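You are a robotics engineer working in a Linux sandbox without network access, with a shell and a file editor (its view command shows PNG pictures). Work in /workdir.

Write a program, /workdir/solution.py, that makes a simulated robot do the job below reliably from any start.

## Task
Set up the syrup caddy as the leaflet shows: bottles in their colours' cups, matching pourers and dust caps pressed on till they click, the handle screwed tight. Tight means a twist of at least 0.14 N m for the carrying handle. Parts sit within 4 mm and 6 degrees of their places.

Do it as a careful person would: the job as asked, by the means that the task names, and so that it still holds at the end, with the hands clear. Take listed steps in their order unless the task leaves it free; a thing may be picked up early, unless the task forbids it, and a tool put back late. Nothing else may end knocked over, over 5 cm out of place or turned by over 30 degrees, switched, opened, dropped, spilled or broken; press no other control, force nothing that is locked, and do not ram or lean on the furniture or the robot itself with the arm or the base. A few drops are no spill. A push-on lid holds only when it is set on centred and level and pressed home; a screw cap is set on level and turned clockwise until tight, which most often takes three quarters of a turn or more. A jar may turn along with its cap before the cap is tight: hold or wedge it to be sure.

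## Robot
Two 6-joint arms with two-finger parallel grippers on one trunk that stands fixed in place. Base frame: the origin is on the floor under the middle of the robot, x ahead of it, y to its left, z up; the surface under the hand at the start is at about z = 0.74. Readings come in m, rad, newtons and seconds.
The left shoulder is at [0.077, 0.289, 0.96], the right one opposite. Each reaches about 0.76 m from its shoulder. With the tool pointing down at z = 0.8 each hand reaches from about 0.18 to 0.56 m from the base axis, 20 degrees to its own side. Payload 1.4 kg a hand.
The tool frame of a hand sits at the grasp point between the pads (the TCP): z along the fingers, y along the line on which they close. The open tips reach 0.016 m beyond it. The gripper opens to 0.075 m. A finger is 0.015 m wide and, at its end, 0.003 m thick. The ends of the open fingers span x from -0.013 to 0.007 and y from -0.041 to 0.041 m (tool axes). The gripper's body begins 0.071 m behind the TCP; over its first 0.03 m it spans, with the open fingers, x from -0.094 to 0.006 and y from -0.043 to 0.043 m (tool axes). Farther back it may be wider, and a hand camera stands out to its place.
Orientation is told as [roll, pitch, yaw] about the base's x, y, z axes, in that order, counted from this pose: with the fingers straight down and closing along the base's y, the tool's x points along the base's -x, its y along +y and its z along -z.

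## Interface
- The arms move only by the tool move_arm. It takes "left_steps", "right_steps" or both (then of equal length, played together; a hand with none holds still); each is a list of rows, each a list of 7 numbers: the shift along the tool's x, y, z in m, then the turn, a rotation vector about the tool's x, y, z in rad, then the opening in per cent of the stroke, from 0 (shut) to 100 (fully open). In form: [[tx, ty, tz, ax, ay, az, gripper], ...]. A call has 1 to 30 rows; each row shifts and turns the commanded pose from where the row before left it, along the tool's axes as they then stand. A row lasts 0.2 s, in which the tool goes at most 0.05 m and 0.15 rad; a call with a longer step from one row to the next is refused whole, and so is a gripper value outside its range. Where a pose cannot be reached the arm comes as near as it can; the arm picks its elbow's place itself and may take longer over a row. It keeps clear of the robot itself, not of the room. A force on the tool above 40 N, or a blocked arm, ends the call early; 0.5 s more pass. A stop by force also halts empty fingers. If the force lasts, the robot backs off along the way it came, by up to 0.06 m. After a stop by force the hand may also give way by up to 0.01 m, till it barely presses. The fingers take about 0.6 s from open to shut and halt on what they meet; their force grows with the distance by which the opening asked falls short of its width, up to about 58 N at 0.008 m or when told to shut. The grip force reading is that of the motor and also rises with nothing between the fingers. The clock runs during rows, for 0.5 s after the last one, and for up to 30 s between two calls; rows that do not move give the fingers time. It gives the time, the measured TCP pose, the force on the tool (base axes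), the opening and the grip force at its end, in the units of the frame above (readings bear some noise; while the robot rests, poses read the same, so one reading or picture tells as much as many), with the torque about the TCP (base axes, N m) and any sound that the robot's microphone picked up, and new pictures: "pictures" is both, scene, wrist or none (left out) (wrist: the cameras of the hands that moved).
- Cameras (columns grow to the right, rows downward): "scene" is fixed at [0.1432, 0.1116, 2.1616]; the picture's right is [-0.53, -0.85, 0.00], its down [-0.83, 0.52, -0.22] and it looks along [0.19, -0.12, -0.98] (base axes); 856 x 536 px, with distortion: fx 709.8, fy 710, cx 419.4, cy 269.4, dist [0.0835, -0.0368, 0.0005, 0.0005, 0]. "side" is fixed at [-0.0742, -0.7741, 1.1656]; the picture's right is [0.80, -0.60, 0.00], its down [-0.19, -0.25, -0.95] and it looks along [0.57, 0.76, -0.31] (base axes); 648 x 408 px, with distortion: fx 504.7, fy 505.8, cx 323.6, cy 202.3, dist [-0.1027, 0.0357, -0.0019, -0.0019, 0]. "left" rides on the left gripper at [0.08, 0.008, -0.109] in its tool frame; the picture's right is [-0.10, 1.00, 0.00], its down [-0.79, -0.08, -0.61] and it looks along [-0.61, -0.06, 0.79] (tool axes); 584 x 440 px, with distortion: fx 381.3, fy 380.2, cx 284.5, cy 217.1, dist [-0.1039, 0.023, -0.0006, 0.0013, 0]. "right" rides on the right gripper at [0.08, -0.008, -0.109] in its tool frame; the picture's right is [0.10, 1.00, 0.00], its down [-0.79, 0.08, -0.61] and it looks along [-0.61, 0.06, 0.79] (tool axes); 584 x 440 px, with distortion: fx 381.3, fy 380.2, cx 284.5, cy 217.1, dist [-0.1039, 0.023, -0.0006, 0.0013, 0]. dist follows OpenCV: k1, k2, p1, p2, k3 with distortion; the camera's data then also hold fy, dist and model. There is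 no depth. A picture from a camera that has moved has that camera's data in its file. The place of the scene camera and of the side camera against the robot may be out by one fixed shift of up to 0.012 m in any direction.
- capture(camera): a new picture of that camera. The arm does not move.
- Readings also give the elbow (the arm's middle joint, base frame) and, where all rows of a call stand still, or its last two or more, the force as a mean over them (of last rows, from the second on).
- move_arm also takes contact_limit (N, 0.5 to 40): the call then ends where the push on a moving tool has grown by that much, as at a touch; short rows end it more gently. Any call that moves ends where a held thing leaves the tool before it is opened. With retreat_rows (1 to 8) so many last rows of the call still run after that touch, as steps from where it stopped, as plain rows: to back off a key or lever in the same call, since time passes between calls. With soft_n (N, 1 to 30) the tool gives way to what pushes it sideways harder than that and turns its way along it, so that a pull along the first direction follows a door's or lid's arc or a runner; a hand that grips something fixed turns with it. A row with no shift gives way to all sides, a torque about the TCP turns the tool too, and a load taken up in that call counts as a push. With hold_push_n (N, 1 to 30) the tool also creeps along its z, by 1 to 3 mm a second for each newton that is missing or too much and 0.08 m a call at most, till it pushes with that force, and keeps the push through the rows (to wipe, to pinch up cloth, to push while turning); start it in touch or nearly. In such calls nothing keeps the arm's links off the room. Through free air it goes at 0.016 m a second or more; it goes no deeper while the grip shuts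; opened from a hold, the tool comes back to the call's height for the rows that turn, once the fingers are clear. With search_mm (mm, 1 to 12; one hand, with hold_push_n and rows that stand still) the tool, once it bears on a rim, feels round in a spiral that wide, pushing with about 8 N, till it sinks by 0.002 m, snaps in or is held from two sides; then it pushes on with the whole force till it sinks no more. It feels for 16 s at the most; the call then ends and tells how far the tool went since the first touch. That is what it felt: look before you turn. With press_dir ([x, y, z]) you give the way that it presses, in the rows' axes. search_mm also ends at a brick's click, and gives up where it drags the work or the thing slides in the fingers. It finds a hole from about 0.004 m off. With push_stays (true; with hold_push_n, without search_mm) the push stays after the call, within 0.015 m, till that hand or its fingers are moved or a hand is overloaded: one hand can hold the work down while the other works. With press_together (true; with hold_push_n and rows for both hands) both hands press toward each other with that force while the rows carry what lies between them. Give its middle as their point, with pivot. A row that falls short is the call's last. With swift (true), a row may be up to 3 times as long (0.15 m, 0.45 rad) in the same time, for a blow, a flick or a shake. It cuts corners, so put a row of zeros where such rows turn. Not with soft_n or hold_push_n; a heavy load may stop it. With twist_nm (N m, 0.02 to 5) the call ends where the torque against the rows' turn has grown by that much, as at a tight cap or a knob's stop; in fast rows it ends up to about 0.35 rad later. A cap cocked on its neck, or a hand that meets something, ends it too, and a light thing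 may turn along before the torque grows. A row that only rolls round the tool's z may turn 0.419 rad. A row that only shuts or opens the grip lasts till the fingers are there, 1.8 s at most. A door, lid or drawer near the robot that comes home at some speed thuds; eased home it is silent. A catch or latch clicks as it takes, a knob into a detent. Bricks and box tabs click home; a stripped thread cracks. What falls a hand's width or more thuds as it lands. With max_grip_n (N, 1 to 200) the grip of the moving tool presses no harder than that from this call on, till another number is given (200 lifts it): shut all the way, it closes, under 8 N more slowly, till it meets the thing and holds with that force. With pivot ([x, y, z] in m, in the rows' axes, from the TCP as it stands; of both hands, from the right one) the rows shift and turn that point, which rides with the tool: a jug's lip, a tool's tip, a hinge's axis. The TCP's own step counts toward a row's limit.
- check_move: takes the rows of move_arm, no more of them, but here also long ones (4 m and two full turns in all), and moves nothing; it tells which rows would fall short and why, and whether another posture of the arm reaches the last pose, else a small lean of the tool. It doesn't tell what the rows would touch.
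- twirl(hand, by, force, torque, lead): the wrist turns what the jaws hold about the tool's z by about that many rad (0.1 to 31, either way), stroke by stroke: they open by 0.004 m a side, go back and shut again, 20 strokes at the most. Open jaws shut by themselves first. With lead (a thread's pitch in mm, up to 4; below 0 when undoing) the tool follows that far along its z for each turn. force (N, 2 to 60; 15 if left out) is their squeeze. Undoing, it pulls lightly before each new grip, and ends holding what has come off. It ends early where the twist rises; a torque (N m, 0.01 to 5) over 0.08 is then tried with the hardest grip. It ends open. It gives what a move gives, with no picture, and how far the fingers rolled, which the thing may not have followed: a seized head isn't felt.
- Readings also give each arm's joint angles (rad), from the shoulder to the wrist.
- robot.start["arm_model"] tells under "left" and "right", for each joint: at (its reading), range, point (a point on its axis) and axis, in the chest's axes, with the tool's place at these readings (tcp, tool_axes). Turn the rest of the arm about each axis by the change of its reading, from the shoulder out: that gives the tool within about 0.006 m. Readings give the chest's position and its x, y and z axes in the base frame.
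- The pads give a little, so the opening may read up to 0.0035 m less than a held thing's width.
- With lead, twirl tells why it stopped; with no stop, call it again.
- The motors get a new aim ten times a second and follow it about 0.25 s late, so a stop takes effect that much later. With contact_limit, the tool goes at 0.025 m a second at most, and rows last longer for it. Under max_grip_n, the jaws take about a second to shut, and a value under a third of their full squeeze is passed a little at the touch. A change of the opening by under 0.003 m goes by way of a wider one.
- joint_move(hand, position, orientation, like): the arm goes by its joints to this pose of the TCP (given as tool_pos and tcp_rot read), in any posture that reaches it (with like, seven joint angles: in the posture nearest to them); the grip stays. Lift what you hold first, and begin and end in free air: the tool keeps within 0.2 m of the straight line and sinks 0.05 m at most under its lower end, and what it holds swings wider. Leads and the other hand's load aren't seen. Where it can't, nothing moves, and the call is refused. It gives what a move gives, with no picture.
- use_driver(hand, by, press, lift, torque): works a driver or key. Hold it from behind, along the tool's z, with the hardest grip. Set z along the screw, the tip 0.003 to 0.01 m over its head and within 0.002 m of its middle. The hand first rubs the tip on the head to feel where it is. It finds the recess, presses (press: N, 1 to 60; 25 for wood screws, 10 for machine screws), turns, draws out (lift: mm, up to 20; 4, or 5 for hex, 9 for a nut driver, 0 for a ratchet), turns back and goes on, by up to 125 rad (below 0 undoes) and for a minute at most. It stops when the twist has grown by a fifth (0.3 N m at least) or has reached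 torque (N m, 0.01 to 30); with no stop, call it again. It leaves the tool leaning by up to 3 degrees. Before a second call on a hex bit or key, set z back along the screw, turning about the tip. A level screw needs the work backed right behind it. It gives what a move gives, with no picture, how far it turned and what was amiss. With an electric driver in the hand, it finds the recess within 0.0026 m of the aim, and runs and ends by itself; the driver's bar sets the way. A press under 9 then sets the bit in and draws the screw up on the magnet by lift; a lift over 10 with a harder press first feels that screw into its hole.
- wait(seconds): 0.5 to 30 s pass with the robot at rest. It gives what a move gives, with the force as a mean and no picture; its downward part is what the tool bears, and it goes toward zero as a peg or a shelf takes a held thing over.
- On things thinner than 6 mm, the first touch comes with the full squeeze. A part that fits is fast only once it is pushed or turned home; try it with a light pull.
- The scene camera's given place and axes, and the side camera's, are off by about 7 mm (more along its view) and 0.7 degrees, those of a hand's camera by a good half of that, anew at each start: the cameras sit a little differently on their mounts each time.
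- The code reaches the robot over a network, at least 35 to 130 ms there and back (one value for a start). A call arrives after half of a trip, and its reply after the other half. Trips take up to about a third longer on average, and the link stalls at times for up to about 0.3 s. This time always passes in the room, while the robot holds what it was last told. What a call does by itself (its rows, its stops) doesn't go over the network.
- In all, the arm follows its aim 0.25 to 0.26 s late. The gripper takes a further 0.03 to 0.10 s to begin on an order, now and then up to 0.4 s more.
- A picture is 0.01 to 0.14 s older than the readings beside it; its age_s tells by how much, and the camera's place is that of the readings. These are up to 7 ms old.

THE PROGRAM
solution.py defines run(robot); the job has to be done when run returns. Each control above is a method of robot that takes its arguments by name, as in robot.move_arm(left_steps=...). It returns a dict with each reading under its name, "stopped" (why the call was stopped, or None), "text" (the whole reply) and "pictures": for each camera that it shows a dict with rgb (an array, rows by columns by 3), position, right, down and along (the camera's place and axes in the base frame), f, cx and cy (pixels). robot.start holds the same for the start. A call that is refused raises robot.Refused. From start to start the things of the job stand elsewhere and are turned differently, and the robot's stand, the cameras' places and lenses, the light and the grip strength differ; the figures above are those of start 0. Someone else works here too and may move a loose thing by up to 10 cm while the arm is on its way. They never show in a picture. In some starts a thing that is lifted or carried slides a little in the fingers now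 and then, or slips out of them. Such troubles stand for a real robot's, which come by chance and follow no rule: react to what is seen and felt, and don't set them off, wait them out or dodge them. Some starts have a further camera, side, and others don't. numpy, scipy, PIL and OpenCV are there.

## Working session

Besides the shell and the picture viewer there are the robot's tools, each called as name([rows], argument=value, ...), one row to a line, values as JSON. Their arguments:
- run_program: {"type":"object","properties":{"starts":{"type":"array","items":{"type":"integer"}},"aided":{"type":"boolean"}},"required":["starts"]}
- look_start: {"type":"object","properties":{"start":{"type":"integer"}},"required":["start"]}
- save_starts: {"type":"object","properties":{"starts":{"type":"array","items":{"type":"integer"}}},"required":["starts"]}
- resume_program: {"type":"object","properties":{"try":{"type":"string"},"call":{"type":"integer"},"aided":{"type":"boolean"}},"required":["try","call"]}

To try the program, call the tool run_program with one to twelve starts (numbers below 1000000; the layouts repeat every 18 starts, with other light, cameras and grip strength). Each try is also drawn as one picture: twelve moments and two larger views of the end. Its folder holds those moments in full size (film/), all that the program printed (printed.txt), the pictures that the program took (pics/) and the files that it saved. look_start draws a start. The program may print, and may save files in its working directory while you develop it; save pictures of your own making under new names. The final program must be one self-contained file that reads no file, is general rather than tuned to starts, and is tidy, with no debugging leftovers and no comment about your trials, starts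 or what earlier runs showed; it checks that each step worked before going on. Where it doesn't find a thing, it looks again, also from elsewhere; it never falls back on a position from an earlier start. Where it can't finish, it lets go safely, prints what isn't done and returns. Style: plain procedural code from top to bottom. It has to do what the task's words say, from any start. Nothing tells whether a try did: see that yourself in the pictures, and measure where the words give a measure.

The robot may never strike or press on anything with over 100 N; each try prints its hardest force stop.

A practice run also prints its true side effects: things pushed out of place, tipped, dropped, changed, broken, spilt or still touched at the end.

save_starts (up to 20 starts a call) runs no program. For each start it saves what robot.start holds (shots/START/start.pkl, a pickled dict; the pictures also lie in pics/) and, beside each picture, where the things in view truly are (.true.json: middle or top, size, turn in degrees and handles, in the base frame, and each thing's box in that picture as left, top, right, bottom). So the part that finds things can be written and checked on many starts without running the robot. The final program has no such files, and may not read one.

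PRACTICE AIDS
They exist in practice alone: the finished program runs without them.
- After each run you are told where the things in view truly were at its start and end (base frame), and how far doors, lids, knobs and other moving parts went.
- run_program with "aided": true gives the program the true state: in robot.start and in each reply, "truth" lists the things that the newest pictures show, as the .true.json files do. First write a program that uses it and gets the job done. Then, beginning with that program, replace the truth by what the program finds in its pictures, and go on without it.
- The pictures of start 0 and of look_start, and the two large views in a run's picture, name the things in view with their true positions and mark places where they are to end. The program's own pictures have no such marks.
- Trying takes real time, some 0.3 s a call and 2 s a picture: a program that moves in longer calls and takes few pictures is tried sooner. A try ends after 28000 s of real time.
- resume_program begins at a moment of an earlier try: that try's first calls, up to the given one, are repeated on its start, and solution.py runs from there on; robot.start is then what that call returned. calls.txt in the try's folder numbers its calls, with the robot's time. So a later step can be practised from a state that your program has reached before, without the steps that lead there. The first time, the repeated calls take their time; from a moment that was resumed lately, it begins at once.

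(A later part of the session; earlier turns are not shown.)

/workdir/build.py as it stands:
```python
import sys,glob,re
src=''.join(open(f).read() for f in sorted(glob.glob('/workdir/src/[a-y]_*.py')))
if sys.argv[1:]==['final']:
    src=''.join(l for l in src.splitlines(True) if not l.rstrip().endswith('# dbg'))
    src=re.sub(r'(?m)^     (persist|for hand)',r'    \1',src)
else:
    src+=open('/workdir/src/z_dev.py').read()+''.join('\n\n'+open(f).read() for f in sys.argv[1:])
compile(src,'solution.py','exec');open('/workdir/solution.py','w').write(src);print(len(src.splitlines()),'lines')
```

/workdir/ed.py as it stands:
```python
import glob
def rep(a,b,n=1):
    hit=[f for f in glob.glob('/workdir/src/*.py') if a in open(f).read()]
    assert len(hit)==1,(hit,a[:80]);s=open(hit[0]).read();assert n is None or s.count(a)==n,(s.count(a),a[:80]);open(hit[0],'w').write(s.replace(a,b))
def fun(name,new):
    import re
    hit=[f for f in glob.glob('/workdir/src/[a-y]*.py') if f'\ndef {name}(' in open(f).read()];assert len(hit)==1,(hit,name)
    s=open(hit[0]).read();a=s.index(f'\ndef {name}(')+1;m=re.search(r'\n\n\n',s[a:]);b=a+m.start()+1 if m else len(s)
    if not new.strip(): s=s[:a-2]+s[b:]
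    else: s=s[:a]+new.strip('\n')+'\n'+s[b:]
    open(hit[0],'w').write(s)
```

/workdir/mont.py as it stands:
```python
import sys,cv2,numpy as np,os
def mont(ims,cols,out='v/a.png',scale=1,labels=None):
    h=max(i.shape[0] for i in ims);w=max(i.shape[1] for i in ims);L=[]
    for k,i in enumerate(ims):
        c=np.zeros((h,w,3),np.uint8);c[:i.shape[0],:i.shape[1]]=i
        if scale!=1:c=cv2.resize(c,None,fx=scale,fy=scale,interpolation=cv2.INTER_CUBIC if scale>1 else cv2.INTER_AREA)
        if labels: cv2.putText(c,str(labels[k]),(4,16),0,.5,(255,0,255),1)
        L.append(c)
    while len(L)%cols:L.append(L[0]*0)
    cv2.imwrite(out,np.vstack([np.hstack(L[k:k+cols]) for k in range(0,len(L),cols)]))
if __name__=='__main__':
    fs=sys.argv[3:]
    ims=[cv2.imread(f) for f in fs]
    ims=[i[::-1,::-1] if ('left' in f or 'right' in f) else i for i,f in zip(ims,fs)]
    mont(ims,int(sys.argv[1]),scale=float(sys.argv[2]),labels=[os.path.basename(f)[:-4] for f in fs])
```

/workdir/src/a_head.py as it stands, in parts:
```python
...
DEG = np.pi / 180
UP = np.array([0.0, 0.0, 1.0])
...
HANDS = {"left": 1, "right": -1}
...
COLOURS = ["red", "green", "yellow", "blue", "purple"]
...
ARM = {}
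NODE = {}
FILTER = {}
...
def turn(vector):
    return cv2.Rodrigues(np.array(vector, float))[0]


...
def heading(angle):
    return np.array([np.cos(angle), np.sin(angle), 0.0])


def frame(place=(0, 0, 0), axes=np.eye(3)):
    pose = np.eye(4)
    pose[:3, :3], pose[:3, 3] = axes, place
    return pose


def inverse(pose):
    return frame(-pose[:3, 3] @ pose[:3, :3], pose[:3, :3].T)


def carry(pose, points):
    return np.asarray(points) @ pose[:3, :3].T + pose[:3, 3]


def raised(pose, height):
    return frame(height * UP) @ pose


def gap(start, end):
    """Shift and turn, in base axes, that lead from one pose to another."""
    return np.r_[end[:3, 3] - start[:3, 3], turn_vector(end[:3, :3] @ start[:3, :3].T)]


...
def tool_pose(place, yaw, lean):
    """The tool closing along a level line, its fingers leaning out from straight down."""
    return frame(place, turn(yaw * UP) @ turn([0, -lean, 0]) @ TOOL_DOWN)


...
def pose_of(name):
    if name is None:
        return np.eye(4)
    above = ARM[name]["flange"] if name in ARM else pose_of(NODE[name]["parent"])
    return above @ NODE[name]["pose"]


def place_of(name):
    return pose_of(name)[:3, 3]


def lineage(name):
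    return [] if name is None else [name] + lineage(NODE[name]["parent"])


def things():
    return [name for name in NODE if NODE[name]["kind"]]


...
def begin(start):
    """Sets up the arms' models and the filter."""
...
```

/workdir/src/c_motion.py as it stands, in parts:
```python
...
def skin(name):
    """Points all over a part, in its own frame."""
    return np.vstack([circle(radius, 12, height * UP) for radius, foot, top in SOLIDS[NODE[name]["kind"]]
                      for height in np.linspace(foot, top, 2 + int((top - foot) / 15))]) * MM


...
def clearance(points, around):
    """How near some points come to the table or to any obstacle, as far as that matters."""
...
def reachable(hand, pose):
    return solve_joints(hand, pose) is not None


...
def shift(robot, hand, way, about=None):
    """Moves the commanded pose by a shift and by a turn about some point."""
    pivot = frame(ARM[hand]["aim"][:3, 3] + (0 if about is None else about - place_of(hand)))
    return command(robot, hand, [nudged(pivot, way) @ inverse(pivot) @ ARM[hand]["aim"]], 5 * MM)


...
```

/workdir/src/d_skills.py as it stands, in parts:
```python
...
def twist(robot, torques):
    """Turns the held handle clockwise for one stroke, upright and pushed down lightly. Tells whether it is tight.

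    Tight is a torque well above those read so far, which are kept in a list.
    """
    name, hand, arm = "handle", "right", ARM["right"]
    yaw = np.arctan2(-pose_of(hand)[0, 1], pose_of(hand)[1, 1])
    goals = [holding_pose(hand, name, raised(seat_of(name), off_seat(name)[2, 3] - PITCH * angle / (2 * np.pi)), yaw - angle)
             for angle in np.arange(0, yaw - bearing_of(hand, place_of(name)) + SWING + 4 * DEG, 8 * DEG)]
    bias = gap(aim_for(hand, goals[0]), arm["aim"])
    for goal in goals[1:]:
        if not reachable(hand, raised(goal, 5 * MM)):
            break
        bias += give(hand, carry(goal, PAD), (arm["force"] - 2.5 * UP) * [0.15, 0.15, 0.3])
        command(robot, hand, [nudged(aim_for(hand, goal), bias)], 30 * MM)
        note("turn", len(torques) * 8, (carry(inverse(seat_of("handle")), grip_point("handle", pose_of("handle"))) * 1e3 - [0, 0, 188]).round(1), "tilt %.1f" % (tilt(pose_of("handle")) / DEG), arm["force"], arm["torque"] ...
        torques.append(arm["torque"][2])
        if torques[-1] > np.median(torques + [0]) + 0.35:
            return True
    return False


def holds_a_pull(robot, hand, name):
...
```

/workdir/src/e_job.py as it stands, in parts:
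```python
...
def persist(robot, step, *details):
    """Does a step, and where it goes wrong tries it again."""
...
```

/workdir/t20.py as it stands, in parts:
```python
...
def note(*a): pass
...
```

```bash
cd /workdir && cp -r src src_v4 && python3 - <<'E'
from ed import *
rep('''        if torques[-1] > np.median(torques + [0]) + 0.35:
            return True
''','''        if torques[-1] > np.median(torques + [0]) + 0.35:
            unwind = 0.8 * gap(arm["aim"], arm["read"])[5]
            shift(robot, hand, np.r_[0, 0, 0, unwind * UP], place_of(name))
            return True
''')
E
sed -n 60,100p tools.py; cat jumps.py; cat > t23.py <<'E'
exec(open('/workdir/tools.py').read())
import zlib
for d in sorted(glob.glob('runs/01[78]_start*')):
    cps=sorted(glob.glob(d+'/cp_*.bin'),key=lambda p:int(p.split('_')[-1][:-4]))
    for t,s in zip((ARM,NODE,FILTER),pickle.loads(zlib.decompress(open(cps[5],'rb').read()))): t.clear();t.update(s)
    print(d,[reachable(h,tool_pose([0.28, 0.27 * s, 1.0], yaw, 15 * DEG)) for h,s in HANDS.items() for yaw in (0,-35*DEG*s)],ARM['left']['points'][0].round(3))
E
python3 t23.py
```

```text
def shape_update(H,b,sig=.3,skip=()):
    global CUP_CIRCLE
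    ix,N=shape_index();P=np.ones(N)/sig**2;P[-1]=1e8;d=np.linalg.solve(H+np.diag(P),b)
    for (k,j),o in ix.items():
        if k not in skip: SHAPES[k][j]=[(round(float(r+d[o+2*i]*(r>0)),2),round(float(h+d[o+2*i+1]),2),p) for i,(r,h,p) in enumerate(SHAPES[k][j])]
    P[-1]=1;print('cup circle',np.linalg.solve(H+np.diag(P),b)[-1])
def show_shapes():
    for k,ps in SHAPES.items():
        for p in ps: print(k,[a[:2] for a in p])
def colour_stats(v,sup,CS):
    e=outlines(v)
    if not len(e['owner']): return
    hsv=sample(v['hsv'],(e['pixel']-3*e['normal'])[None])[0]
    for n in set(e['owner']):
        I=(e['owner']==n)&e['coloured']
        if sup.get(n,0)>.3 and I.any(): CS.setdefault((str(e['paint'][I][0]),NODE[n]['kind']),[]).append(hsv[I])
def show_colours(CS):
    for k in sorted(CS):
        a=np.vstack(CS[k]);a[:,0]=(a[:,0]+40)%360-40;print(k,len(a),'h',np.percentile(a[:,0],[3,15,50,85,97]).round(0),'s',np.percentile(a[:,1],[3,15,50,85,97]).round(2),'v',np.percentile(a[:,2],[3,50,97]).round())
import zlib
def load(d):
    L=loadlog(d if '/' in d else 'runs/'+d)
    return {e['n']:e for e in L}
def set_state(b):
    for t,s in zip((ARM,NODE,FILTER),pickle.loads(zlib.decompress(b))): t.clear();t.update(s)
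def view_at(e,state=True):
    if state: set_state(e['state'])
    if 'left_tool_pos' in e['out']: take_readings(e['out'])
    c,p=next(iter(e['out']['pictures'].items()));return make_view(c,{**p,'rgb':cv2.imdecode(p['rgb'],1)})
def note(*a): print(*a)
def vs_truth(*a): pass
def checkpoint(*a): pass
def sups(sup): return " ".join(f"{n[0] if ' ' in n else ''}{n.split()[-1][:3].capitalize()}{min(9, int(x * 10))}" for n, x in sorted(sup.items(), key=lambda p: p[0].split()[::-1]))
import sys,glob,numpy as np
from vis import loadlog
for d in sorted(glob.glob(f'runs/{sys.argv[1]}_*')):
    last={};out=[]
    for e in loadlog(d):
        o=e['out']
        if 'left_tool_pos' in o: H=[np.array(o[h+'_tool_pos']) for h in('left','right')]
        if not o.get('pictures'): continue
        for t in o.get('truth') or []:
            p=np.array(t['centre']);n=t['name']
            if n in last and np.linalg.norm(p-last[n][0])>.006 and abs(p[2]-last[n][0][2])<.0015 or t['tilt']>20 and n in last and last[n][2]<20: out.append(f"{n} {last[n][1]}-{e['n']} {((p-last[n][0])*1e3).round()} yaw {t['yaw']-last[n][3]} tilt {t['tilt']}")
            last[n]=(p,e['n'],t['tilt'],t['yaw'])
    print(d[5:],' | '.join(out[:6]))
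runs/017_start27 [True, True, True, True] [0.06  0.3   0.919]
runs/017_start28 [True, True, True, True] [0.06  0.3   0.919]
runs/017_start30 [True, True, True, True] [0.06  0.3   0.919]
runs/017_start31 [True, True, True, True] [0.06  0.3   0.919]
runs/017_start32 [True, True, True, True] [0.06  0.3   0.919]
runs/017_start33 [True, True, True, True] [0.06  0.3   0.919]
runs/017_start34 [True, True, True, True] [0.06  0.3   0.919]
runs/017_start35 [True, True, True, True] [0.06  0.3   0.919]
runs/017_start36 [True, True, True, True] [0.06  0.3   0.919]
runs/017_start37 [True, True, True, True] [0.06  0.3   0.919]
runs/017_start38 [True, True, True, True] [0.06  0.3   0.919]
runs/017_start39 [True, True, True, True] [0.06  0.3   0.919]
runs/018_start28 [True, True, True, True] [0.06  0.3   0.919]
runs/018_start32 [True, True, True, True] [0.06  0.3   0.919]
runs/018_start36 [True, True, True, True] [0.06  0.3   0.919]
runs/018_start40 [True, True, True, True] [0.06  0.3   0.919]
runs/018_start41 [True, True, True, True] [0.06  0.3   0.919]
runs/018_start42 [True, True, True, True] [0.06  0.3   0.919]
runs/018_start43 [True, True, True, True] [0.06  0.3   0.919]
runs/018_start44 [True, True, True, True] [0.06  0.3   0.919]
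```

```bash
cd /workdir && cat > exp9.py <<'E'
_seize, _yaw_for, _find, _take = seize, yaw_for, find, take
_MV = {"take": set(), "carry": set(), "blind": 0, "rng": None}


def displace(root):
    rng = _MV["rng"]
    for _ in range(200):
        d = rng.uniform(0.03, 0.1) * heading(rng.uniform(0, 7))
        p = frame(place_of(root) + d, turn(UP * rng.uniform(-0.25, 0.25)) @ pose_of(root)[:3, :3])
        others = [(NODE[n]["kind"], inverse(pose_of(n))) for n in things() if root not in lineage(n)]
        pts = skin(root) if root != "rack" else np.array([[x, y, 0.02] for x in np.linspace(-.16, .16, 12) for y in (-.048, .048)])
        if clearance(carry(raised(p, 0.012), pts), others) > 0.01 and abs(d[0]) < 0.035:
            break
    note("DISPLACE", root, (d * 1e3).round())
    NODE[root]["pose"] = p


def take(robot, hand, name, *stop):
    if name in _MV["take"]:
        _MV["take"].discard(name); displace(lineage(name)[-1])
    _take(robot, hand, name, *stop)
    if name in _MV["carry"]:
        _MV["carry"].discard(name); displace("caddy")


def find(view, name):
    if view["camera"] == "scene camera" and _MV["blind"] > 0:
        _MV["blind"] -= 1
        return False
    r = _find(view, name)
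    note("FIND", view["camera"], name, r)
    return r


def experiment(robot):
    rng = _MV["rng"] = np.random.default_rng(int(abs(robot.start["left_tool_pos"][1]) * 1e4))
    begin(robot.start)
    _MV["blind"] = 7
    persist(robot, survey)
    for hand in HANDS: persist(robot, calibrate, hand)
    persist(robot, survey)
    persist(robot, bring_caddy)
    cs = list(rng.permutation(COLOURS))
    _MV["take"] = {c + " bottle" for c in cs[:2]}
    _MV["carry"] = {cs[2] + " bottle"}
    for i in range(5): persist(robot, fit_next_bottle)
    order = sorted(COLOURS, key=lambda colour: -np.linalg.norm(place_of(colour + " cup") - ARM["right"]["points"][0]))
    _MV["take"] = {order[0] + " pourer", order[1] + " cap", "handle"}
    _MV["carry"] = {order[1] + " pourer", order[0] + " cap", "handle"}
    for kind in ("pourer", "cap"):
        for c in order[:2]:
            persist(robot, fit, f"{c} {kind}")
    persist(robot, screw_handle)
    persist(robot, clear_away)
E
python3 build.py exp9.py
```

```text
1917 lines
```

run_program(starts=[1,4,7,10,13,16], aided=true)

```text
start 1: the program ran to its end; ended at 1196 s after 924 calls; force stops 0; side effects: none; picture: runs/019_start1/film.png
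truly, at the start (base frame, m): syrup caddy base middle [0.595, 0.023, 0.762], turned -87.0 degrees; red syrup bottle middle [0.491, 0.352, 0.801], turned -67.0 degrees; green syrup bottle middle [0.633, 0.294, 0.801], turned -87.0 degrees; yellow syrup bottle middle [0.364, 0.298, 0.801], turned -105.0 degrees; blue syrup bottle middle [0.562, 0.254, 0.801], turned -120.0 degrees; purple syrup bottle middle [0.684, 0.4, 0.801], turned -58.0 degrees; red pourer middle [0.491, -0.253, 0.785], turned -97.0 degrees; red dust cap middle [0.428, -0.351, 0.782], turned -97.0 degrees; green pourer middle [0.478, -0.357, 0.785], turned -97.0 degrees; green dust cap middle [0.447, -0.196, 0.782], turned -97.0 degrees; yellow pourer middle [0.503, -0.15, 0.785], turned -97.0 degrees; yellow dust cap middle [0.435, -0.299, 0.782], turned -97.0 degrees; blue pourer middle [0.497, -0.202, 0.785], turned -97.0 degrees; blue dust cap middle [0.454, -0.144, 0.782], turned -97.0 degrees; purple pourer middle [0.484, -0.305, 0.785], turned -97.0 degrees; purple dust cap middle [0.441, -0.247, 0.782], turned -97.0 degrees
truly, at the end (base frame, m): syrup caddy base middle [0.426, 0.012, 0.762], turned -86.0 degrees; red syrup bottle middle [0.359, 0.008, 0.823], turned -118.0 degrees; green syrup bottle middle [0.41, -0.055, 0.823], turned -93.0 degrees; yellow syrup bottle middle [0.484, -0.025, 0.823], turned -140.0 degrees; blue syrup bottle middle [0.478, 0.057, 0.823], turned -146.0 degrees; purple syrup bottle middle [0.4, 0.075, 0.823], turned -126.0 degrees; red pourer middle [0.491, -0.253, 0.785], turned -97.0 degrees; red dust cap middle [0.428, -0.351, 0.782], turned -97.0 degrees; green pourer middle [0.478, -0.357, 0.785], turned -97.0 degrees; green dust cap middle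 [0.447, -0.196, 0.782], turned -97.0 degrees; yellow pourer middle [0.503, -0.15, 0.785], turned -97.0 degrees; yellow dust cap middle [0.435, -0.299, 0.782], turned -97.0 degrees; blue pourer middle [0.478, 0.057, 0.899], turned -55.0 degrees; blue dust cap middle [0.478, 0.057, 0.928], turned -54.0 degrees; purple pourer middle [0.4, 0.075, 0.899], turned 6.0 degrees; purple dust cap middle [0.4, 0.075, 0.928], turned 22.0 degrees
Setback: the yellow bottle is not where it was
Setback: the caddy is not where it was
Setback: the caddy is not where it was
Setback: there is no room to set the blue cap down
Setback: the handle is not where it was
Setback: the caddy is not where it was

start 4: the program ran to its end; ended at 510 s after 407 calls; force stops 0; side effects: none; picture: runs/019_start4/film.png
truly, at the start (base frame, m): syrup caddy base middle [0.591, 0.008, 0.762], turned -87.0 degrees; red syrup bottle middle [0.359, 0.161, 0.801], turned -80.0 degrees; green syrup bottle middle [0.643, 0.27, 0.801], turned -73.0 degrees; yellow syrup bottle middle [0.419, 0.333, 0.801], turned -98.0 degrees; blue syrup bottle middle [0.518, 0.214, 0.801], turned -68.0 degrees; purple syrup bottle middle [0.513, 0.306, 0.801], turned -87.0 degrees; red pourer middle [0.479, -0.283, 0.785], turned -67.0 degrees; red dust cap middle [0.473, -0.398, 0.782], turned -67.0 degrees; green pourer middle [0.519, -0.379, 0.785], turned -67.0 degrees; green dust cap middle [0.413, -0.254, 0.782], turned -67.0 degrees; yellow pourer middle [0.439, -0.187, 0.785], turned -67.0 degrees; yellow dust cap middle [0.453, -0.35, 0.782], turned -67.0 degrees; blue pourer middle [0.459, -0.235, 0.785], turned -67.0 degrees; blue dust cap middle [0.393, -0.206, 0.782], turned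 -67.0 degrees; purple pourer middle [0.499, -0.331, 0.785], turned -67.0 degrees; purple dust cap middle [0.433, -0.302, 0.782], turned -67.0 degrees
truly, at the end (base frame, m): syrup caddy base middle [0.418, -0.006, 0.762], turned -87.0 degrees; red syrup bottle middle [0.351, -0.01, 0.823], turned -103.0 degrees; green syrup bottle middle [0.402, -0.072, 0.823], turned -71.0 degrees; yellow syrup bottle middle [0.477, -0.043, 0.823], turned -144.0 degrees; blue syrup bottle middle [0.472, 0.038, 0.823], turned -103.0 degrees; purple syrup bottle middle [0.395, 0.058, 0.823], turned -125.0 degrees; red pourer middle [0.479, -0.283, 0.785], turned -67.0 degrees; red dust cap middle [0.473, -0.398, 0.782], turned -67.0 degrees; green pourer middle [0.519, -0.379, 0.785], turned -67.0 degrees; green dust cap middle [0.413, -0.254, 0.782], turned -67.0 degrees; yellow pourer middle [0.439, -0.187, 0.785], turned -67.0 degrees; yellow dust cap middle [0.453, -0.35, 0.782], turned -67.0 degrees; blue pourer middle [0.459, -0.235, 0.785], turned -67.0 degrees; blue dust cap middle [0.393, -0.206, 0.782], turned -67.0 degrees; purple pourer middle [0.499, -0.331, 0.785], turned -67.0 degrees; purple dust cap middle [0.433, -0.302, 0.782], turned -67.0 degrees
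Setback: the yellow bottle is not where it was
Setback: the caddy is not where it was
Setback: the purple bottle is not where it was
Setback: the blue pourer is not where it was
Setback: can't find the caddy
Setback: can't find the caddy
Setback: can't find the caddy
Setback: can't find the caddy
 File "solution.py", line 1733, in persist
    raise Trouble("too many setbacks")
<run_path>.Trouble: too many setbacks

start 7: the program ran to its end; ended at 1012 s after 757 calls; force stops 0; side effects: none; picture: runs/019_start7/film.png
truly, at the start (base frame, m): syrup caddy base middle [0.535, 0.056, 0.762], turned -76.0 degrees; red syrup bottle middle [0.488, 0.299, 0.801], turned -95.0 degrees; green syrup bottle middle [0.643, 0.267, 0.801], turned -82.0 degrees; yellow syrup bottle middle [0.415, 0.434, 0.801], turned -60.0 degrees; blue syrup bottle middle [0.569, 0.296, 0.801], turned -119.0 degrees; purple syrup bottle middle [0.693, 0.372, 0.801], turned -76.0 degrees; red pourer middle [0.532, -0.255, 0.785], turned -85.0 degrees; red dust cap middle [0.492, -0.363, 0.782], turned -85.0 degrees; green pourer middle [0.542, -0.358, 0.785], turned -85.0 degrees; green dust cap middle [0.477, -0.208, 0.782], turned -85.0 degrees; yellow pourer middle [0.522, -0.151, 0.785], turned -85.0 degrees; yellow dust cap middle [0.487, -0.311, 0.782], turned -85.0 degrees; blue pourer middle [0.527, -0.203, 0.785], turned -85.0 degrees; blue dust cap middle [0.473, -0.156, 0.782], turned -85.0 degrees; purple pourer middle [0.537, -0.307, 0.785], turned -85.0 degrees; purple dust cap middle [0.482, -0.259, 0.782], turned -85.0 degrees
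truly, at the end (base frame, m): syrup caddy base middle [0.42, 0.008, 0.762], turned -72.0 degrees; red syrup bottle middle [0.356, -0.013, 0.823], turned -141.0 degrees; green syrup bottle middle [0.42, -0.06, 0.823], turned -59.0 degrees; yellow syrup bottle middle [0.484, -0.013, 0.823], turned -116.0 degrees; blue syrup bottle middle [0.46, 0.061, 0.823], turned -143.0 degrees; purple syrup bottle middle [0.381, 0.063, 0.823], turned -116.0 degrees; red pourer middle [0.532, -0.255, 0.785], turned -85.0 degrees; red dust cap middle [0.493, -0.364, 0.782], turned -85.0 degrees; green pourer middle [0.542, -0.358, 0.785], turned -85.0 degrees; green dust cap middle [0.477, -0.208, 0.782], turned -85.0 degrees; yellow pourer middle [0.484, -0.013, 0.899], turned -69.0 degrees; yellow dust cap middle [0.484, -0.013, 0.928], turned -46.0 degrees; blue pourer middle [0.46, 0.061, 0.899], turned -56.0 degrees; blue dust cap middle [0.46, 0.061, 0.928], turned -176.0 degrees; purple pourer middle [0.537, -0.307, 0.785], turned -85.0 degrees; purple dust cap middle [0.482, -0.259, 0.782], turned -85.0 degrees
Setback: the red cup is not where it was
Setback: the yellow bottle is not where it was
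Setback: the caddy is not where it was
Setback: the blue pourer is not where it was
Setback: there is no room to set the yellow pourer down
Setback: the caddy is not where it was
Setback: the right arm stopped: stopped in row 9 (right hand): the held thing left the tool; the commanded pose is now the measured one
Setback: the caddy is not where it was
Setback: the handle is not where it was
Setback: the handle is not where it was
Setback: the handle is not where it was
Setback: the handle is not where it was
 File "solution.py", line 1733, in persist
    raise Trouble("too many setbacks")
<run_path>.Trouble: too many setbacks

start 10: the program ran to its end; ended at 132 s after 94 calls; force stops 0; side effects: none; picture: runs/019_start10/film.png
truly, at the start (base frame, m): syrup caddy base middle [0.607, 0.034, 0.762], turned -123.0 degrees; red syrup bottle middle [0.355, 0.239, 0.801], turned -85.0 degrees; green syrup bottle middle [0.685, 0.231, 0.801], turned -82.0 degrees; yellow syrup bottle middle [0.528, 0.293, 0.801], turned -81.0 degrees; blue syrup bottle middle [0.396, 0.161, 0.801], turned -64.0 degrees; purple syrup bottle middle [0.627, 0.42, 0.801], turned -98.0 degrees; red pourer middle [0.521, -0.278, 0.785], turned -99.0 degrees; red dust cap middle [0.456, -0.373, 0.782], turned -99.0 degrees; green pourer middle [0.505, -0.381, 0.785], turned -99.0 degrees; green dust cap middle [0.48, -0.219, 0.782], turned -99.0 degrees; yellow pourer middle [0.537, -0.175, 0.785], turned -99.0 degrees; yellow dust cap middle [0.464, -0.322, 0.782], turned -99.0 degrees; blue pourer middle [0.529, -0.227, 0.785], turned -99.0 degrees; blue dust cap middle [0.488, -0.168, 0.782], turned -99.0 degrees; purple pourer middle [0.513, -0.329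, 0.785], turned -99.0 degrees; purple dust cap middle [0.472, -0.27, 0.782], turned -99.0 degrees
truly, at the end (base frame, m): syrup caddy base middle [0.424, -0.001, 0.762], turned -132.0 degrees; red syrup bottle middle [0.355, 0.239, 0.801], turned -85.0 degrees; green syrup bottle middle [0.685, 0.231, 0.801], turned -82.0 degrees; yellow syrup bottle middle [0.528, 0.293, 0.801], turned -81.0 degrees; blue syrup bottle middle [0.39, 0.11, 0.782], turned -16.0 degrees; purple syrup bottle middle [0.627, 0.42, 0.801], turned -98.0 degrees; red pourer middle [0.521, -0.278, 0.785], turned -99.0 degrees; red dust cap middle [0.456, -0.373, 0.782], turned -99.0 degrees; green pourer middle [0.505, -0.381, 0.785], turned -99.0 degrees; green dust cap middle [0.48, -0.219, 0.782], turned -99.0 degrees; yellow pourer middle [0.537, -0.175, 0.785], turned -99.0 degrees; yellow dust cap middle [0.464, -0.322, 0.782], turned -99.0 degrees; blue pourer middle [0.529, -0.227, 0.785], turned -99.0 degrees; blue dust cap middle [0.488, -0.168, 0.782], turned -99.0 degrees; purple pourer middle [0.513, -0.329, 0.785], turned -99.0 degrees; purple dust cap middle [0.472, -0.27, 0.782], turned -99.0 degrees
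Setback: the blue bottle is not where it was
Setback: the blue bottle is not where it was
Setback: the blue bottle is not where it was
Setback: the blue bottle is not where it was
Setback: the blue bottle is not where it was
 File "solution.py", line 1733, in persist
    raise Trouble("too many setbacks")
<run_path>.Trouble: too many setbacks

start 13: the program ran to its end; ended at 1265 s after 979 calls; force stops 0; side effects: none; picture: runs/019_start13/film.png
truly, at the start (base frame, m): syrup caddy base middle [0.585, 0.06, 0.762], turned -101.0 degrees; red syrup bottle middle [0.494, 0.316, 0.801], turned -53.0 degrees; green syrup bottle middle [0.609, 0.296, 0.801], turned -64.0 degrees; yellow syrup bottle middle [0.448, 0.47, 0.801], turned -81.0 degrees; blue syrup bottle middle [0.513, 0.23, 0.801], turned -79.0 degrees; purple syrup bottle middle [0.552, 0.413, 0.801], turned -65.0 degrees; red pourer middle [0.563, -0.285, 0.785], turned -107.0 degrees; red dust cap middle [0.485, -0.37, 0.782], turned -107.0 degrees; green pourer middle [0.533, -0.384, 0.785], turned -107.0 degrees; green dust cap middle [0.531, -0.22, 0.782], turned -107.0 degrees; yellow pourer middle [0.594, -0.185, 0.785], turned -107.0 degrees; yellow dust cap middle [0.5, -0.32, 0.782], turned -107.0 degrees; blue pourer middle [0.578, -0.235, 0.785], turned -107.0 degrees; blue dust cap middle [0.546, -0.171, 0.782], turned -107.0 degrees; purple pourer middle [0.548, -0.335, 0.785], turned -107.0 degrees; purple dust cap middle [0.515, -0.27, 0.782], turned -107.0 degrees
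truly, at the end (base frame, m): syrup caddy base middle [0.418, -0.001, 0.762], turned -100.0 degrees; red syrup bottle middle [0.351, 0.012, 0.823], turned -91.0 degrees; green syrup bottle middle [0.387, -0.062, 0.823], turned -98.0 degrees; yellow syrup bottle middle [0.464, -0.049, 0.823], turned -147.0 degrees; blue syrup bottle middle [0.48, 0.03, 0.823], turned -133.0 degrees; purple syrup bottle middle [0.409, 0.068, 0.823], turned -111.0 degrees; red pourer middle [0.563, -0.285, 0.785], turned -107.0 degrees; red dust cap middle [0.485, -0.37, 0.782], turned -107.0 degrees; green pourer middle [0.532, -0.384, 0.785], turned -107.0 degrees; green dust cap middle [0.531, -0.22, 0.782], turned -107.0 degrees; yellow pourer middle [0.594, -0.185, 0.785], turned -107.0 degrees; yellow dust cap middle [0.5, -0.32, 0.782], turned -107.0 degrees; blue pourer middle [0.48, 0.03, 0.899], turned -101.0 degrees; blue dust cap middle [0.48, 0.03, 0.928], turned -101.0 degrees; purple pourer middle [0.409, 0.068, 0.899], turned -41.0 degrees; purple dust cap middle [0.409, 0.068, 0.928], turned -57.0 degrees
Setback: the yellow bottle is not where it was
Setback: the caddy is not where it was
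Setback: the red bottle has shifted in the fingers
Setback: the caddy is not where it was
Setback: the caddy is not where it was
Setback: the handle is not where it was
Setback: the caddy is not where it was

start 16: the program ran to its end; ended at 1252 s after 984 calls; force stops 0; side effects: none; picture: runs/019_start16/film.png
truly, at the start (base frame, m): syrup caddy base middle [0.532, -0.041, 0.762], turned -73.0 degrees; red syrup bottle middle [0.393, 0.152, 0.801], turned -103.0 degrees; green syrup bottle middle [0.601, 0.187, 0.801], turned -76.0 degrees; yellow syrup bottle middle [0.467, 0.353, 0.801], turned -68.0 degrees; blue syrup bottle middle [0.528, 0.136, 0.801], turned -71.0 degrees; purple syrup bottle middle [0.582, 0.302, 0.801], turned -53.0 degrees; red pourer middle [0.492, -0.34, 0.785], turned -84.0 degrees; red dust cap middle [0.453, -0.449, 0.782], turned -84.0 degrees; green pourer middle [0.503, -0.443, 0.785], turned -84.0 degrees; green dust cap middle [0.437, -0.293, 0.782], turned -84.0 degrees; yellow pourer middle [0.481, -0.236, 0.785], turned -84.0 degrees; yellow dust cap middle [0.447, -0.397, 0.782], turned -84.0 degrees; blue pourer middle [0.486, -0.288, 0.785], turned -84.0 degrees; blue dust cap middle [0.431, -0.242, 0.782], turned -84.0 degrees; purple pourer middle [0.497, -0.392, 0.785], turned -84.0 degrees; purple dust cap middle [0.442, -0.345, 0.782], turned -84.0 degrees
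truly, at the end (base frame, m): syrup caddy base middle [0.427, -0.005, 0.762], turned -72.0 degrees; red syrup bottle middle [0.363, -0.027, 0.823], turned -133.0 degrees; green syrup bottle middle [0.428, -0.074, 0.823], turned -110.0 degrees; yellow syrup bottle middle [0.492, -0.026, 0.823], turned -110.0 degrees; blue syrup bottle middle [0.467, 0.049, 0.823], turned -83.0 degrees; purple syrup bottle middle [0.388, 0.049, 0.823], turned -97.0 degrees; red pourer middle [0.492, -0.34, 0.785], turned -84.0 degrees; red dust cap middle [0.453, -0.449, 0.782], turned -84.0 degrees; green pourer middle [0.503, -0.443, 0.785], turned -84.0 degrees; green dust cap middle [0.437, -0.293, 0.782], turned -84.0 degrees; yellow pourer middle [0.492, -0.026, 0.899], turned -60.0 degrees; yellow dust cap middle [0.492, -0.026, 0.928], turned -49.0 degrees; blue pourer middle [0.467, 0.049, 0.899], turned -44.0 degrees; blue dust cap middle [0.467, 0.049, 0.928], turned -52.0 degrees; purple pourer middle [0.497, -0.392, 0.785], turned -84.0 degrees; purple dust cap middle [0.442, -0.345, 0.782], turned -84.0 degrees
Setback: the red cup is not where it was
Setback: the yellow bottle is not where it was
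Setback: there is no room to set the green bottle down
Setback: the blue pourer is not where it was
Setback: the caddy is not where it was
Setback: the caddy is not where it was
Setback: the yellow cap is not where it was
Setback: the handle is not where it was
Setback: the caddy is not where it was
```

```bash
cd /workdir && python3 jumps.py 019 | cut -c1-700; cut -c1-230 runs/019_start10/notes.txt | grep -av "  lower" | head -120
```

```text
019_start1 syrup caddy base 42-51 [-169.  -11.    0.] yaw 1.0 tilt 0 | purple pourer 364-368 [-154. -510.   49.] yaw -107.0 tilt 29
019_start10 syrup caddy base 42-55 [-183.  -35.    0.] yaw -9.0 tilt 0 | blue syrup bottle 58-61 [ -6. -51. -19.] yaw 48.0 tilt 69
019_start13 syrup caddy base 42-51 [-167.  -61.    0.] yaw 1.0 tilt 0 | yellow syrup bottle 174-178 [-7.  2. -1.] yaw -1.0 tilt 3
019_start16 syrup caddy base 36-39 [-80.  22.   0.] yaw 2.0 tilt 0 | syrup caddy base 53-65 [-26.  14.   0.] yaw -1.0 tilt 0
019_start4 syrup caddy base 42-54 [-173.  -14.    0.] yaw 0.0 tilt 0
019_start7 syrup caddy base 36-39 [74. 15.  0.] yaw 1.0 tilt 0 | syrup caddy base 53-68 [-189.  -63.    0.] yaw 3.0 tilt 0 | blue dust cap 456-459 [ 160.   31. -270.] yaw 239.0 tilt 89
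0 CHECKPOINT survey ()
0 way left 0 [[0.25, 0.42, 1.03]]
1 way right 0 [[0.25, -0.42, 1.03]]
4    look scene 0.0s 
4 way left 0 [[0.28, 0.27, 1.0]]
7 caddy 0.67 ['blue', 'purple', 'red', 'green', 'yellow'] 0.0
7 FIND left camera caddy False
7 rack 0.91 {'pourer': (['red', 'blue', 'green', 'yellow', 'purple'], np.float32(0.0)), 'cap': (['yellow', 'green', 'red', 'blue', 'purple'], np.float32(0.0))}
7 FIND left camera rack False
7 FIND left camera red bottle False
7 FIND left camera green bottle False
7 FIND left camera yellow bottle False
7 FIND left camera blue bottle False
7 FIND left camera purple bottle False
7    look left  0.0s 
7 way left 0 [[0.28, 0.27, 1.0]]
10 caddy 1.26 ['blue', 'purple', 'red', 'green', 'yellow'] 0.96
10 FIND left camera caddy True
10 rack 0.93 {'pourer': (['yellow', 'red', 'purple', 'green', 'blue'], np.float32(0.0)), 'cap': (['red', 'green', 'blue', 'yellow', 'purple'], np.float32(0.0))}
10 FIND left camera rack False
10 bottle red 1.1 [0.353 0.241]
10 FIND left camera red bottle True
10 bottle green 0.74 [0.485 0.046]
10 FIND left camera green bottle True
10 bottle yellow 1.18 [0.518 0.289]
10 FIND left camera yellow bottle True
10 bottle blue 1.11 [0.389 0.163]
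10 FIND left camera blue bottle True
10 bottle purple 0.81 [0.608 0.406]
10 FIND left camera purple bottle True
10    look left  0.2s bBot4 gBot0 pBot5 rBot4 yBot4 Cad6 bCup5 gCup6 pCup7 rCup8 yCup5
12 rack 1.56 {'pourer': (['yellow', 'blue', 'red', 'purple', 'green'], np.float32(0.120630525)), 'cap': (['blue', 'green', 'purple', 'yellow', 'red'], np.float32(0.44002643))}
12 FIND scene camera rack True
12    look scene 0.2s bCap9 gCap9 pCap9 rCap9 yCap9 bCup8 gCup7 pCup8 rCup8 yCup8 Han9 bPou3 gPou5 pPou4 rPou7 yPou6 Sle9
12 CHECKPOINT calibrate ('left',)
12 way left 0 [[0.25, 0.42, 1.03]]
15 way left 0 [[0.475, 0.054, 0.91]]
18    look left  0.3s gBot0 Cad8 bCap9 bCup8 gCup9 pCup8 rCup9 yCup7 yPou9
18    TRUTH caddy true [607  34 762] tilt 0 est-true [-5.  -4.4 -0. ] est tilt 0.0
18 way left 0 [[0.52, 0.115, 0.9]]
21    look left  0.3s gBot0 Cad8 bCap9 gCap9 pCap9 rCap9 yCap9 bCup8 gCup9 pCup8 rCup9 yCup7 bPou7 gPou6 pPou6 rPou7 yPou7 Sle7
21    TRUTH caddy true [607  34 762] tilt 0 est-true [-2.5 -4.5 -0. ] est tilt 0.0
21 tips True
21 CHECKPOINT calibrate ('right',)
21 way left 0 [[0.25, 0.42, 1.03]]
24 way right 0 [[0.473, -0.013, 0.91]]
27    look right 0.3s bBot5 gBot0 pBot5 yBot6 Cad6 bCup8 gCup9 pCup8 rCup9 yCup8 yPou9
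27    TRUTH caddy true [607  34 762] tilt 0 est-true [-1.2 -5.4 -0. ] est tilt 0.0
27 way right 0 [[0.531, -0.064, 0.9]]
30    look right 0.3s bBot7 gBot0 yBot5 Cad8 bCup8 gCup9 pCup8 rCup8 yCup9
30    TRUTH caddy true [607  34 762] tilt 0 est-true [-1.6 -6.4 -0. ] est tilt 0.0
30 tips True
30 CHECKPOINT survey ()
30 way right 0 [[0.25, -0.42, 1.03]]
33 again caddy 0.93 [-1. -0.  0. -0. -0. -0.]
33 FIND scene camera caddy True
33 again rack 1.53 [-1.  2.  0.  0.  0. -0.]
33 FIND scene camera rack True
33 bottle red 1.14 [0.353 0.232]
33 FIND scene camera red bottle True
33 bottle green 1.1 [0.686 0.223]
33 FIND scene camera green bottle True
33 bottle yellow 1.19 [0.524 0.286]
33 FIND scene camera yellow bottle True
33 bottle blue 1.16 [0.398 0.157]
33 FIND scene camera blue bottle True
33 bottle purple 0.99 [0.626 0.415]
33 FIND scene camera purple bottle True
33    look scene 0.2s bCap9 gCap9 pCap9 rCap9 yCap9 bCup8 gCup6 pCup7 rCup7 yCup8 Han9 bPou3 gPou6 pPou4 rPou7 yPou6 Sle9
33 CHECKPOINT bring_caddy ()
33 lean green cup (25, 36, 16)
33 way right 0 [[0.534, -0.028, 0.86]]
36    look right 0.3s gBot6 pBot6 yBot6 Cad7 bCup8 gCup9 pCup8 rCup8 yCup8
36    TRUTH 
39    look right 0.2s gBot8 pBot8 yBot7 Cad8 bCup7 gCup9 pCup5 rCup8 yCup8
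39    TRUTH 
42    look right 0.3s gBot8 pBot8 yBot8 Cad8 bCup7 gCup8 pCup5 rCup7 yCup8
42    TRUTH 
47 settled 5 [-0.4 -0.2  0.  -4.6 -0.8 -1.7]
48 gripped green cup 0.0547 [ 0.9  0.2  0.1  6.5 -0.2  3.2]
52 way right 0 [[0.25, -0.42, 1.03]]
55 again caddy 0.81 [   9.   -9.    0.    0.    0. -175.]
55 FIND scene camera caddy True
55 again rack 1.52 [-1.  3.  0.  0.  0. -0.]
55 FIND scene camera rack True
55 bottle red 1.15 [0.353 0.229]
55 FIND scene camera red bottle True
55 bottle green 1.1 [0.686 0.223]
55 FIND scene camera green bottle True
55 bottle yellow 1.19 [0.524 0.286]
55 FIND scene camera yellow bottle True
55 bottle blue 1.17 [0.398 0.157]
55 FIND scene camera blue bottle True
55 bottle purple 1.0 [0.623 0.415]
55 FIND scene camera purple bottle True
55    look scene 0.2s bCap9 gCap9 pCap9 rCap9 yCap9 bCup9 gCup7 pCup8 rCup8 yCup9 Han9 bPou3 gPou5 pPou4 rPou7 yPou7 Sle9
55 caddy off spot [17.3 -6.4  0. ]
55 CHECKPOINT fit_next_bottle ()
55 lean red bottle (25, -14, 17)
55 lean green bottle (40, -1, 13)
55 lean yellow bottle (20, -2, 18)
55 lean blue bottle (20, -23, 18)
55 lean purple bottle (25, 12, 17)
55 DISPLACE blue bottle [35. 49.  0.]
55 lean blue bottle (20, -38, 15)
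55 way left 0 [[0.419, 0.217, 0.886]]
58    look left  0.3s bBot0 gBot6 rBot0 yBot6 Cad7 bCap9 gCap9 pCap9 rCap9 yCap8 bCup7 gCup7 pCup0 rCup8 yCup5 gPou7 pPou7 rPou7 Sle9
58    TRUTH blue bottle true [396 161 801] tilt 0 est-true [36.8 44.6 -0. ] est tilt 0.0
58    look left  0.3s bBot0 gBot6 rBot0 yBot6 Cad7 bCap9 gCap9 pCap9 rCap9 yCap8 bCup7 gCup7 pCup1 rCup8 yCup5 gPou7 pPou7 rPou7 Sle9
58    TRUTH blue bottle true [396 161 801] tilt 0 est-true [36.8 44.6 -0. ] est tilt 0.0
58    look left  0.3s bBot5 gBot6 rBot0 yBot6 Cad7 bCap9 gCap9 pCap9 rCap9 yCap8 bCup7 gCup7 rCup8 yCup5 gPou7 pPou7 rPou7 Sle9
58    TRUTH blue bottle true [396 161 801] tilt 0 est-true [ 0.8 -4.8 -0. ] est tilt 0.0
61    look left  0.2s bBot0 gBot7 rBot0 Cad8 rCap9 yCap9 bCup5 gCup7 pCup7 rCup5 yCup5
61    TRUTH blue bottle true [390 110 782] tilt 69 est-true [ 6.  46.5 19. ] est tilt 0.0
61    look left  0.2s bBot0 gBot6 rBot0 Cad8 rCap9 yCap9 bCup5 gCup7 pCup7 rCup5 yCup5
61    TRUTH blue bottle true [390 110 782] tilt 69 est-true [ 5.9 46.5 19. ] est tilt 0.0
61    look left  0.3s bBot0 gBot7 rBot0 Cad8 rCap9 yCap9 bCup5 gCup7 pCup7 rCup5 yCup5
61    TRUTH blue bottle true [390 110 782] tilt 69 est-true [ 5.8 46.5 19. ] est tilt 0.0
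61 TROUBLE the blue bottle is not where it was
63 way left 0 [[0.25, 0.42, 1.03]]
```

View /workdir/runs/019_start10/film.png

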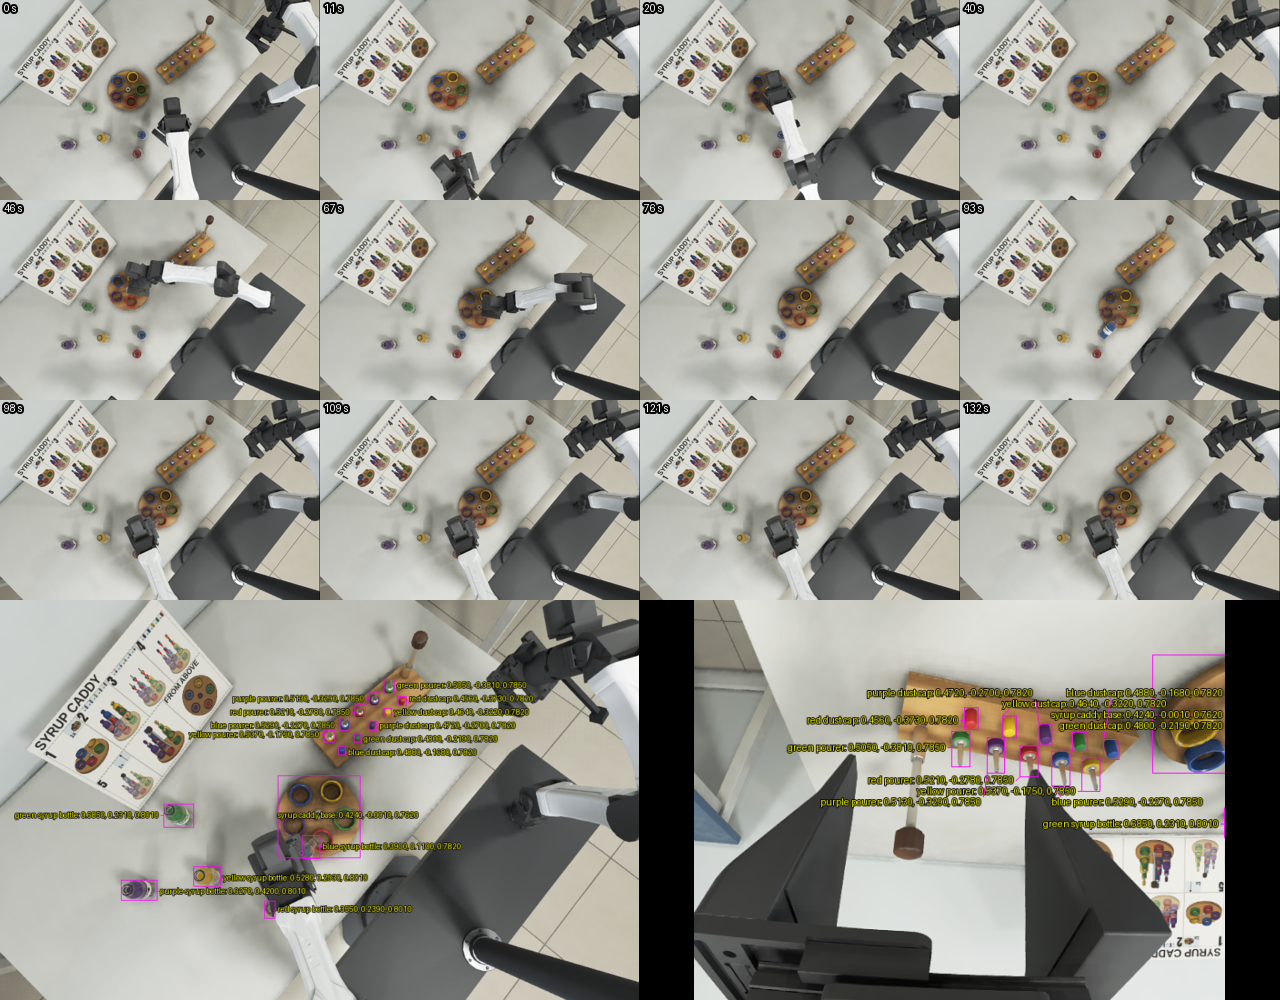

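```bash
cd /workdir && grep -a "again\|TROUBLE\|DISPLACE\|CHECKP" runs/019_start4/notes.txt | cut -c1-150 | sed -n 22,50p; echo; grep -a -A14 "DISPLACE rack" runs/019_start4/notes.txt | cut -c1-200 | head -24
```

```text
259 CHECKPOINT fit_next_bottle ()
259 DISPLACE purple bottle [-13. -83.   0.]
262 TROUBLE the purple bottle is not where it was
267 again caddy 0.55 [ 2. -1.  0.  0.  0.  0.]
267 again rack 1.52 [0. 1. 0. 0. 0. 0.]
312 CHECKPOINT fit ('blue pourer',)
313 DISPLACE rack [23. 42.  0.]
316 TROUBLE the blue pourer is not where it was
322 again caddy 0.49 [2. 2. 0. 0. 0. 0.]
322 again rack 1.49 [-24. -41.   0.   0.   0. 244.]
325 again caddy 0.46 [-10.  11.   0.   0.   0. -35.]
328 again caddy 0.46 [-7.  8.  0.  0.  0. 35.]
330 again caddy 0.49 [ 2.  2.  0.  0.  0. -0.]
334 again caddy 0.46 [-1. -7.  0.  0.  0. -0.]
337 again caddy 0.37 [-5. -1.  0.  0.  0. -0.]
339 again caddy 0.49 [ 1.  1. -0.  0.  0. -0.]
340 TROUBLE can't find the caddy
344 again caddy 0.49 [ 1.  1. -0.  0.  0. -0.]
344 again rack 1.5 [ 1.  2. -0.  0.  0.  0.]
347 again caddy 0.46 [-11.  13.  -0.   0.   0. -35.]
350 again caddy 0.48 [-5. 10. -0.  0.  0. 35.]
352 again caddy 0.49 [ 1.  1. -0.  0.  0.  0.]
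356 again caddy 0.45 [ 1. -2. -0.  0.  0.  0.]
359 again caddy 0.38 [-3. -2. -0.  0.  0.  0.]
361 again caddy 0.49 [  0.   1.  -0.   0.   0. -35.]
362 TROUBLE can't find the caddy
366 again caddy 0.49 [ 0.  1. -0.  0.  0. 35.]
366 again rack 1.51 [-0.  1.  0.  0.  0.  0.]
369 again caddy 0.47 [ -3.   7.  -0.   0.   0. -35.]

313 DISPLACE rack [23. 42.  0.]
313 lean blue pourer (25, 15, 17)
313 way right 0 [[0.478, -0.188, 0.876]]
316    look right 0.3s yBot7 bCap0 yCup8 bPou0 gPou0 pPou0 rPou0 yPou0
316    TRUTH blue pourer true [ 459 -235  785] tilt 0 est-true [41.9 52.7 -0. ] est tilt 0.1
316    look right 0.3s yBot7 bCap0 yCup8 bPou0 gPou0 pPou0 rPou0 yPou0
316    TRUTH blue pourer true [ 459 -235  785] tilt 0 est-true [42.  52.7 -0. ] est tilt 0.1
316    look right 0.3s yBot7 bCap0 yCup8 bPou0 gPou0 pPou0 rPou0 yPou0
316    TRUTH blue pourer true [ 459 -235  785] tilt 0 est-true [42.1 52.8 -0. ] est tilt 0.1
316 TROUBLE the blue pourer is not where it was
318 way left 0 [[0.25, 0.42, 1.03]]
319 way right 0 [[0.25, -0.42, 1.03]]
322 again caddy 0.49 [2. 2. 0. 0. 0. 0.]
322 FIND scene camera caddy False
322 again rack 1.49 [-24. -41.   0.   0.   0. 244.]
```

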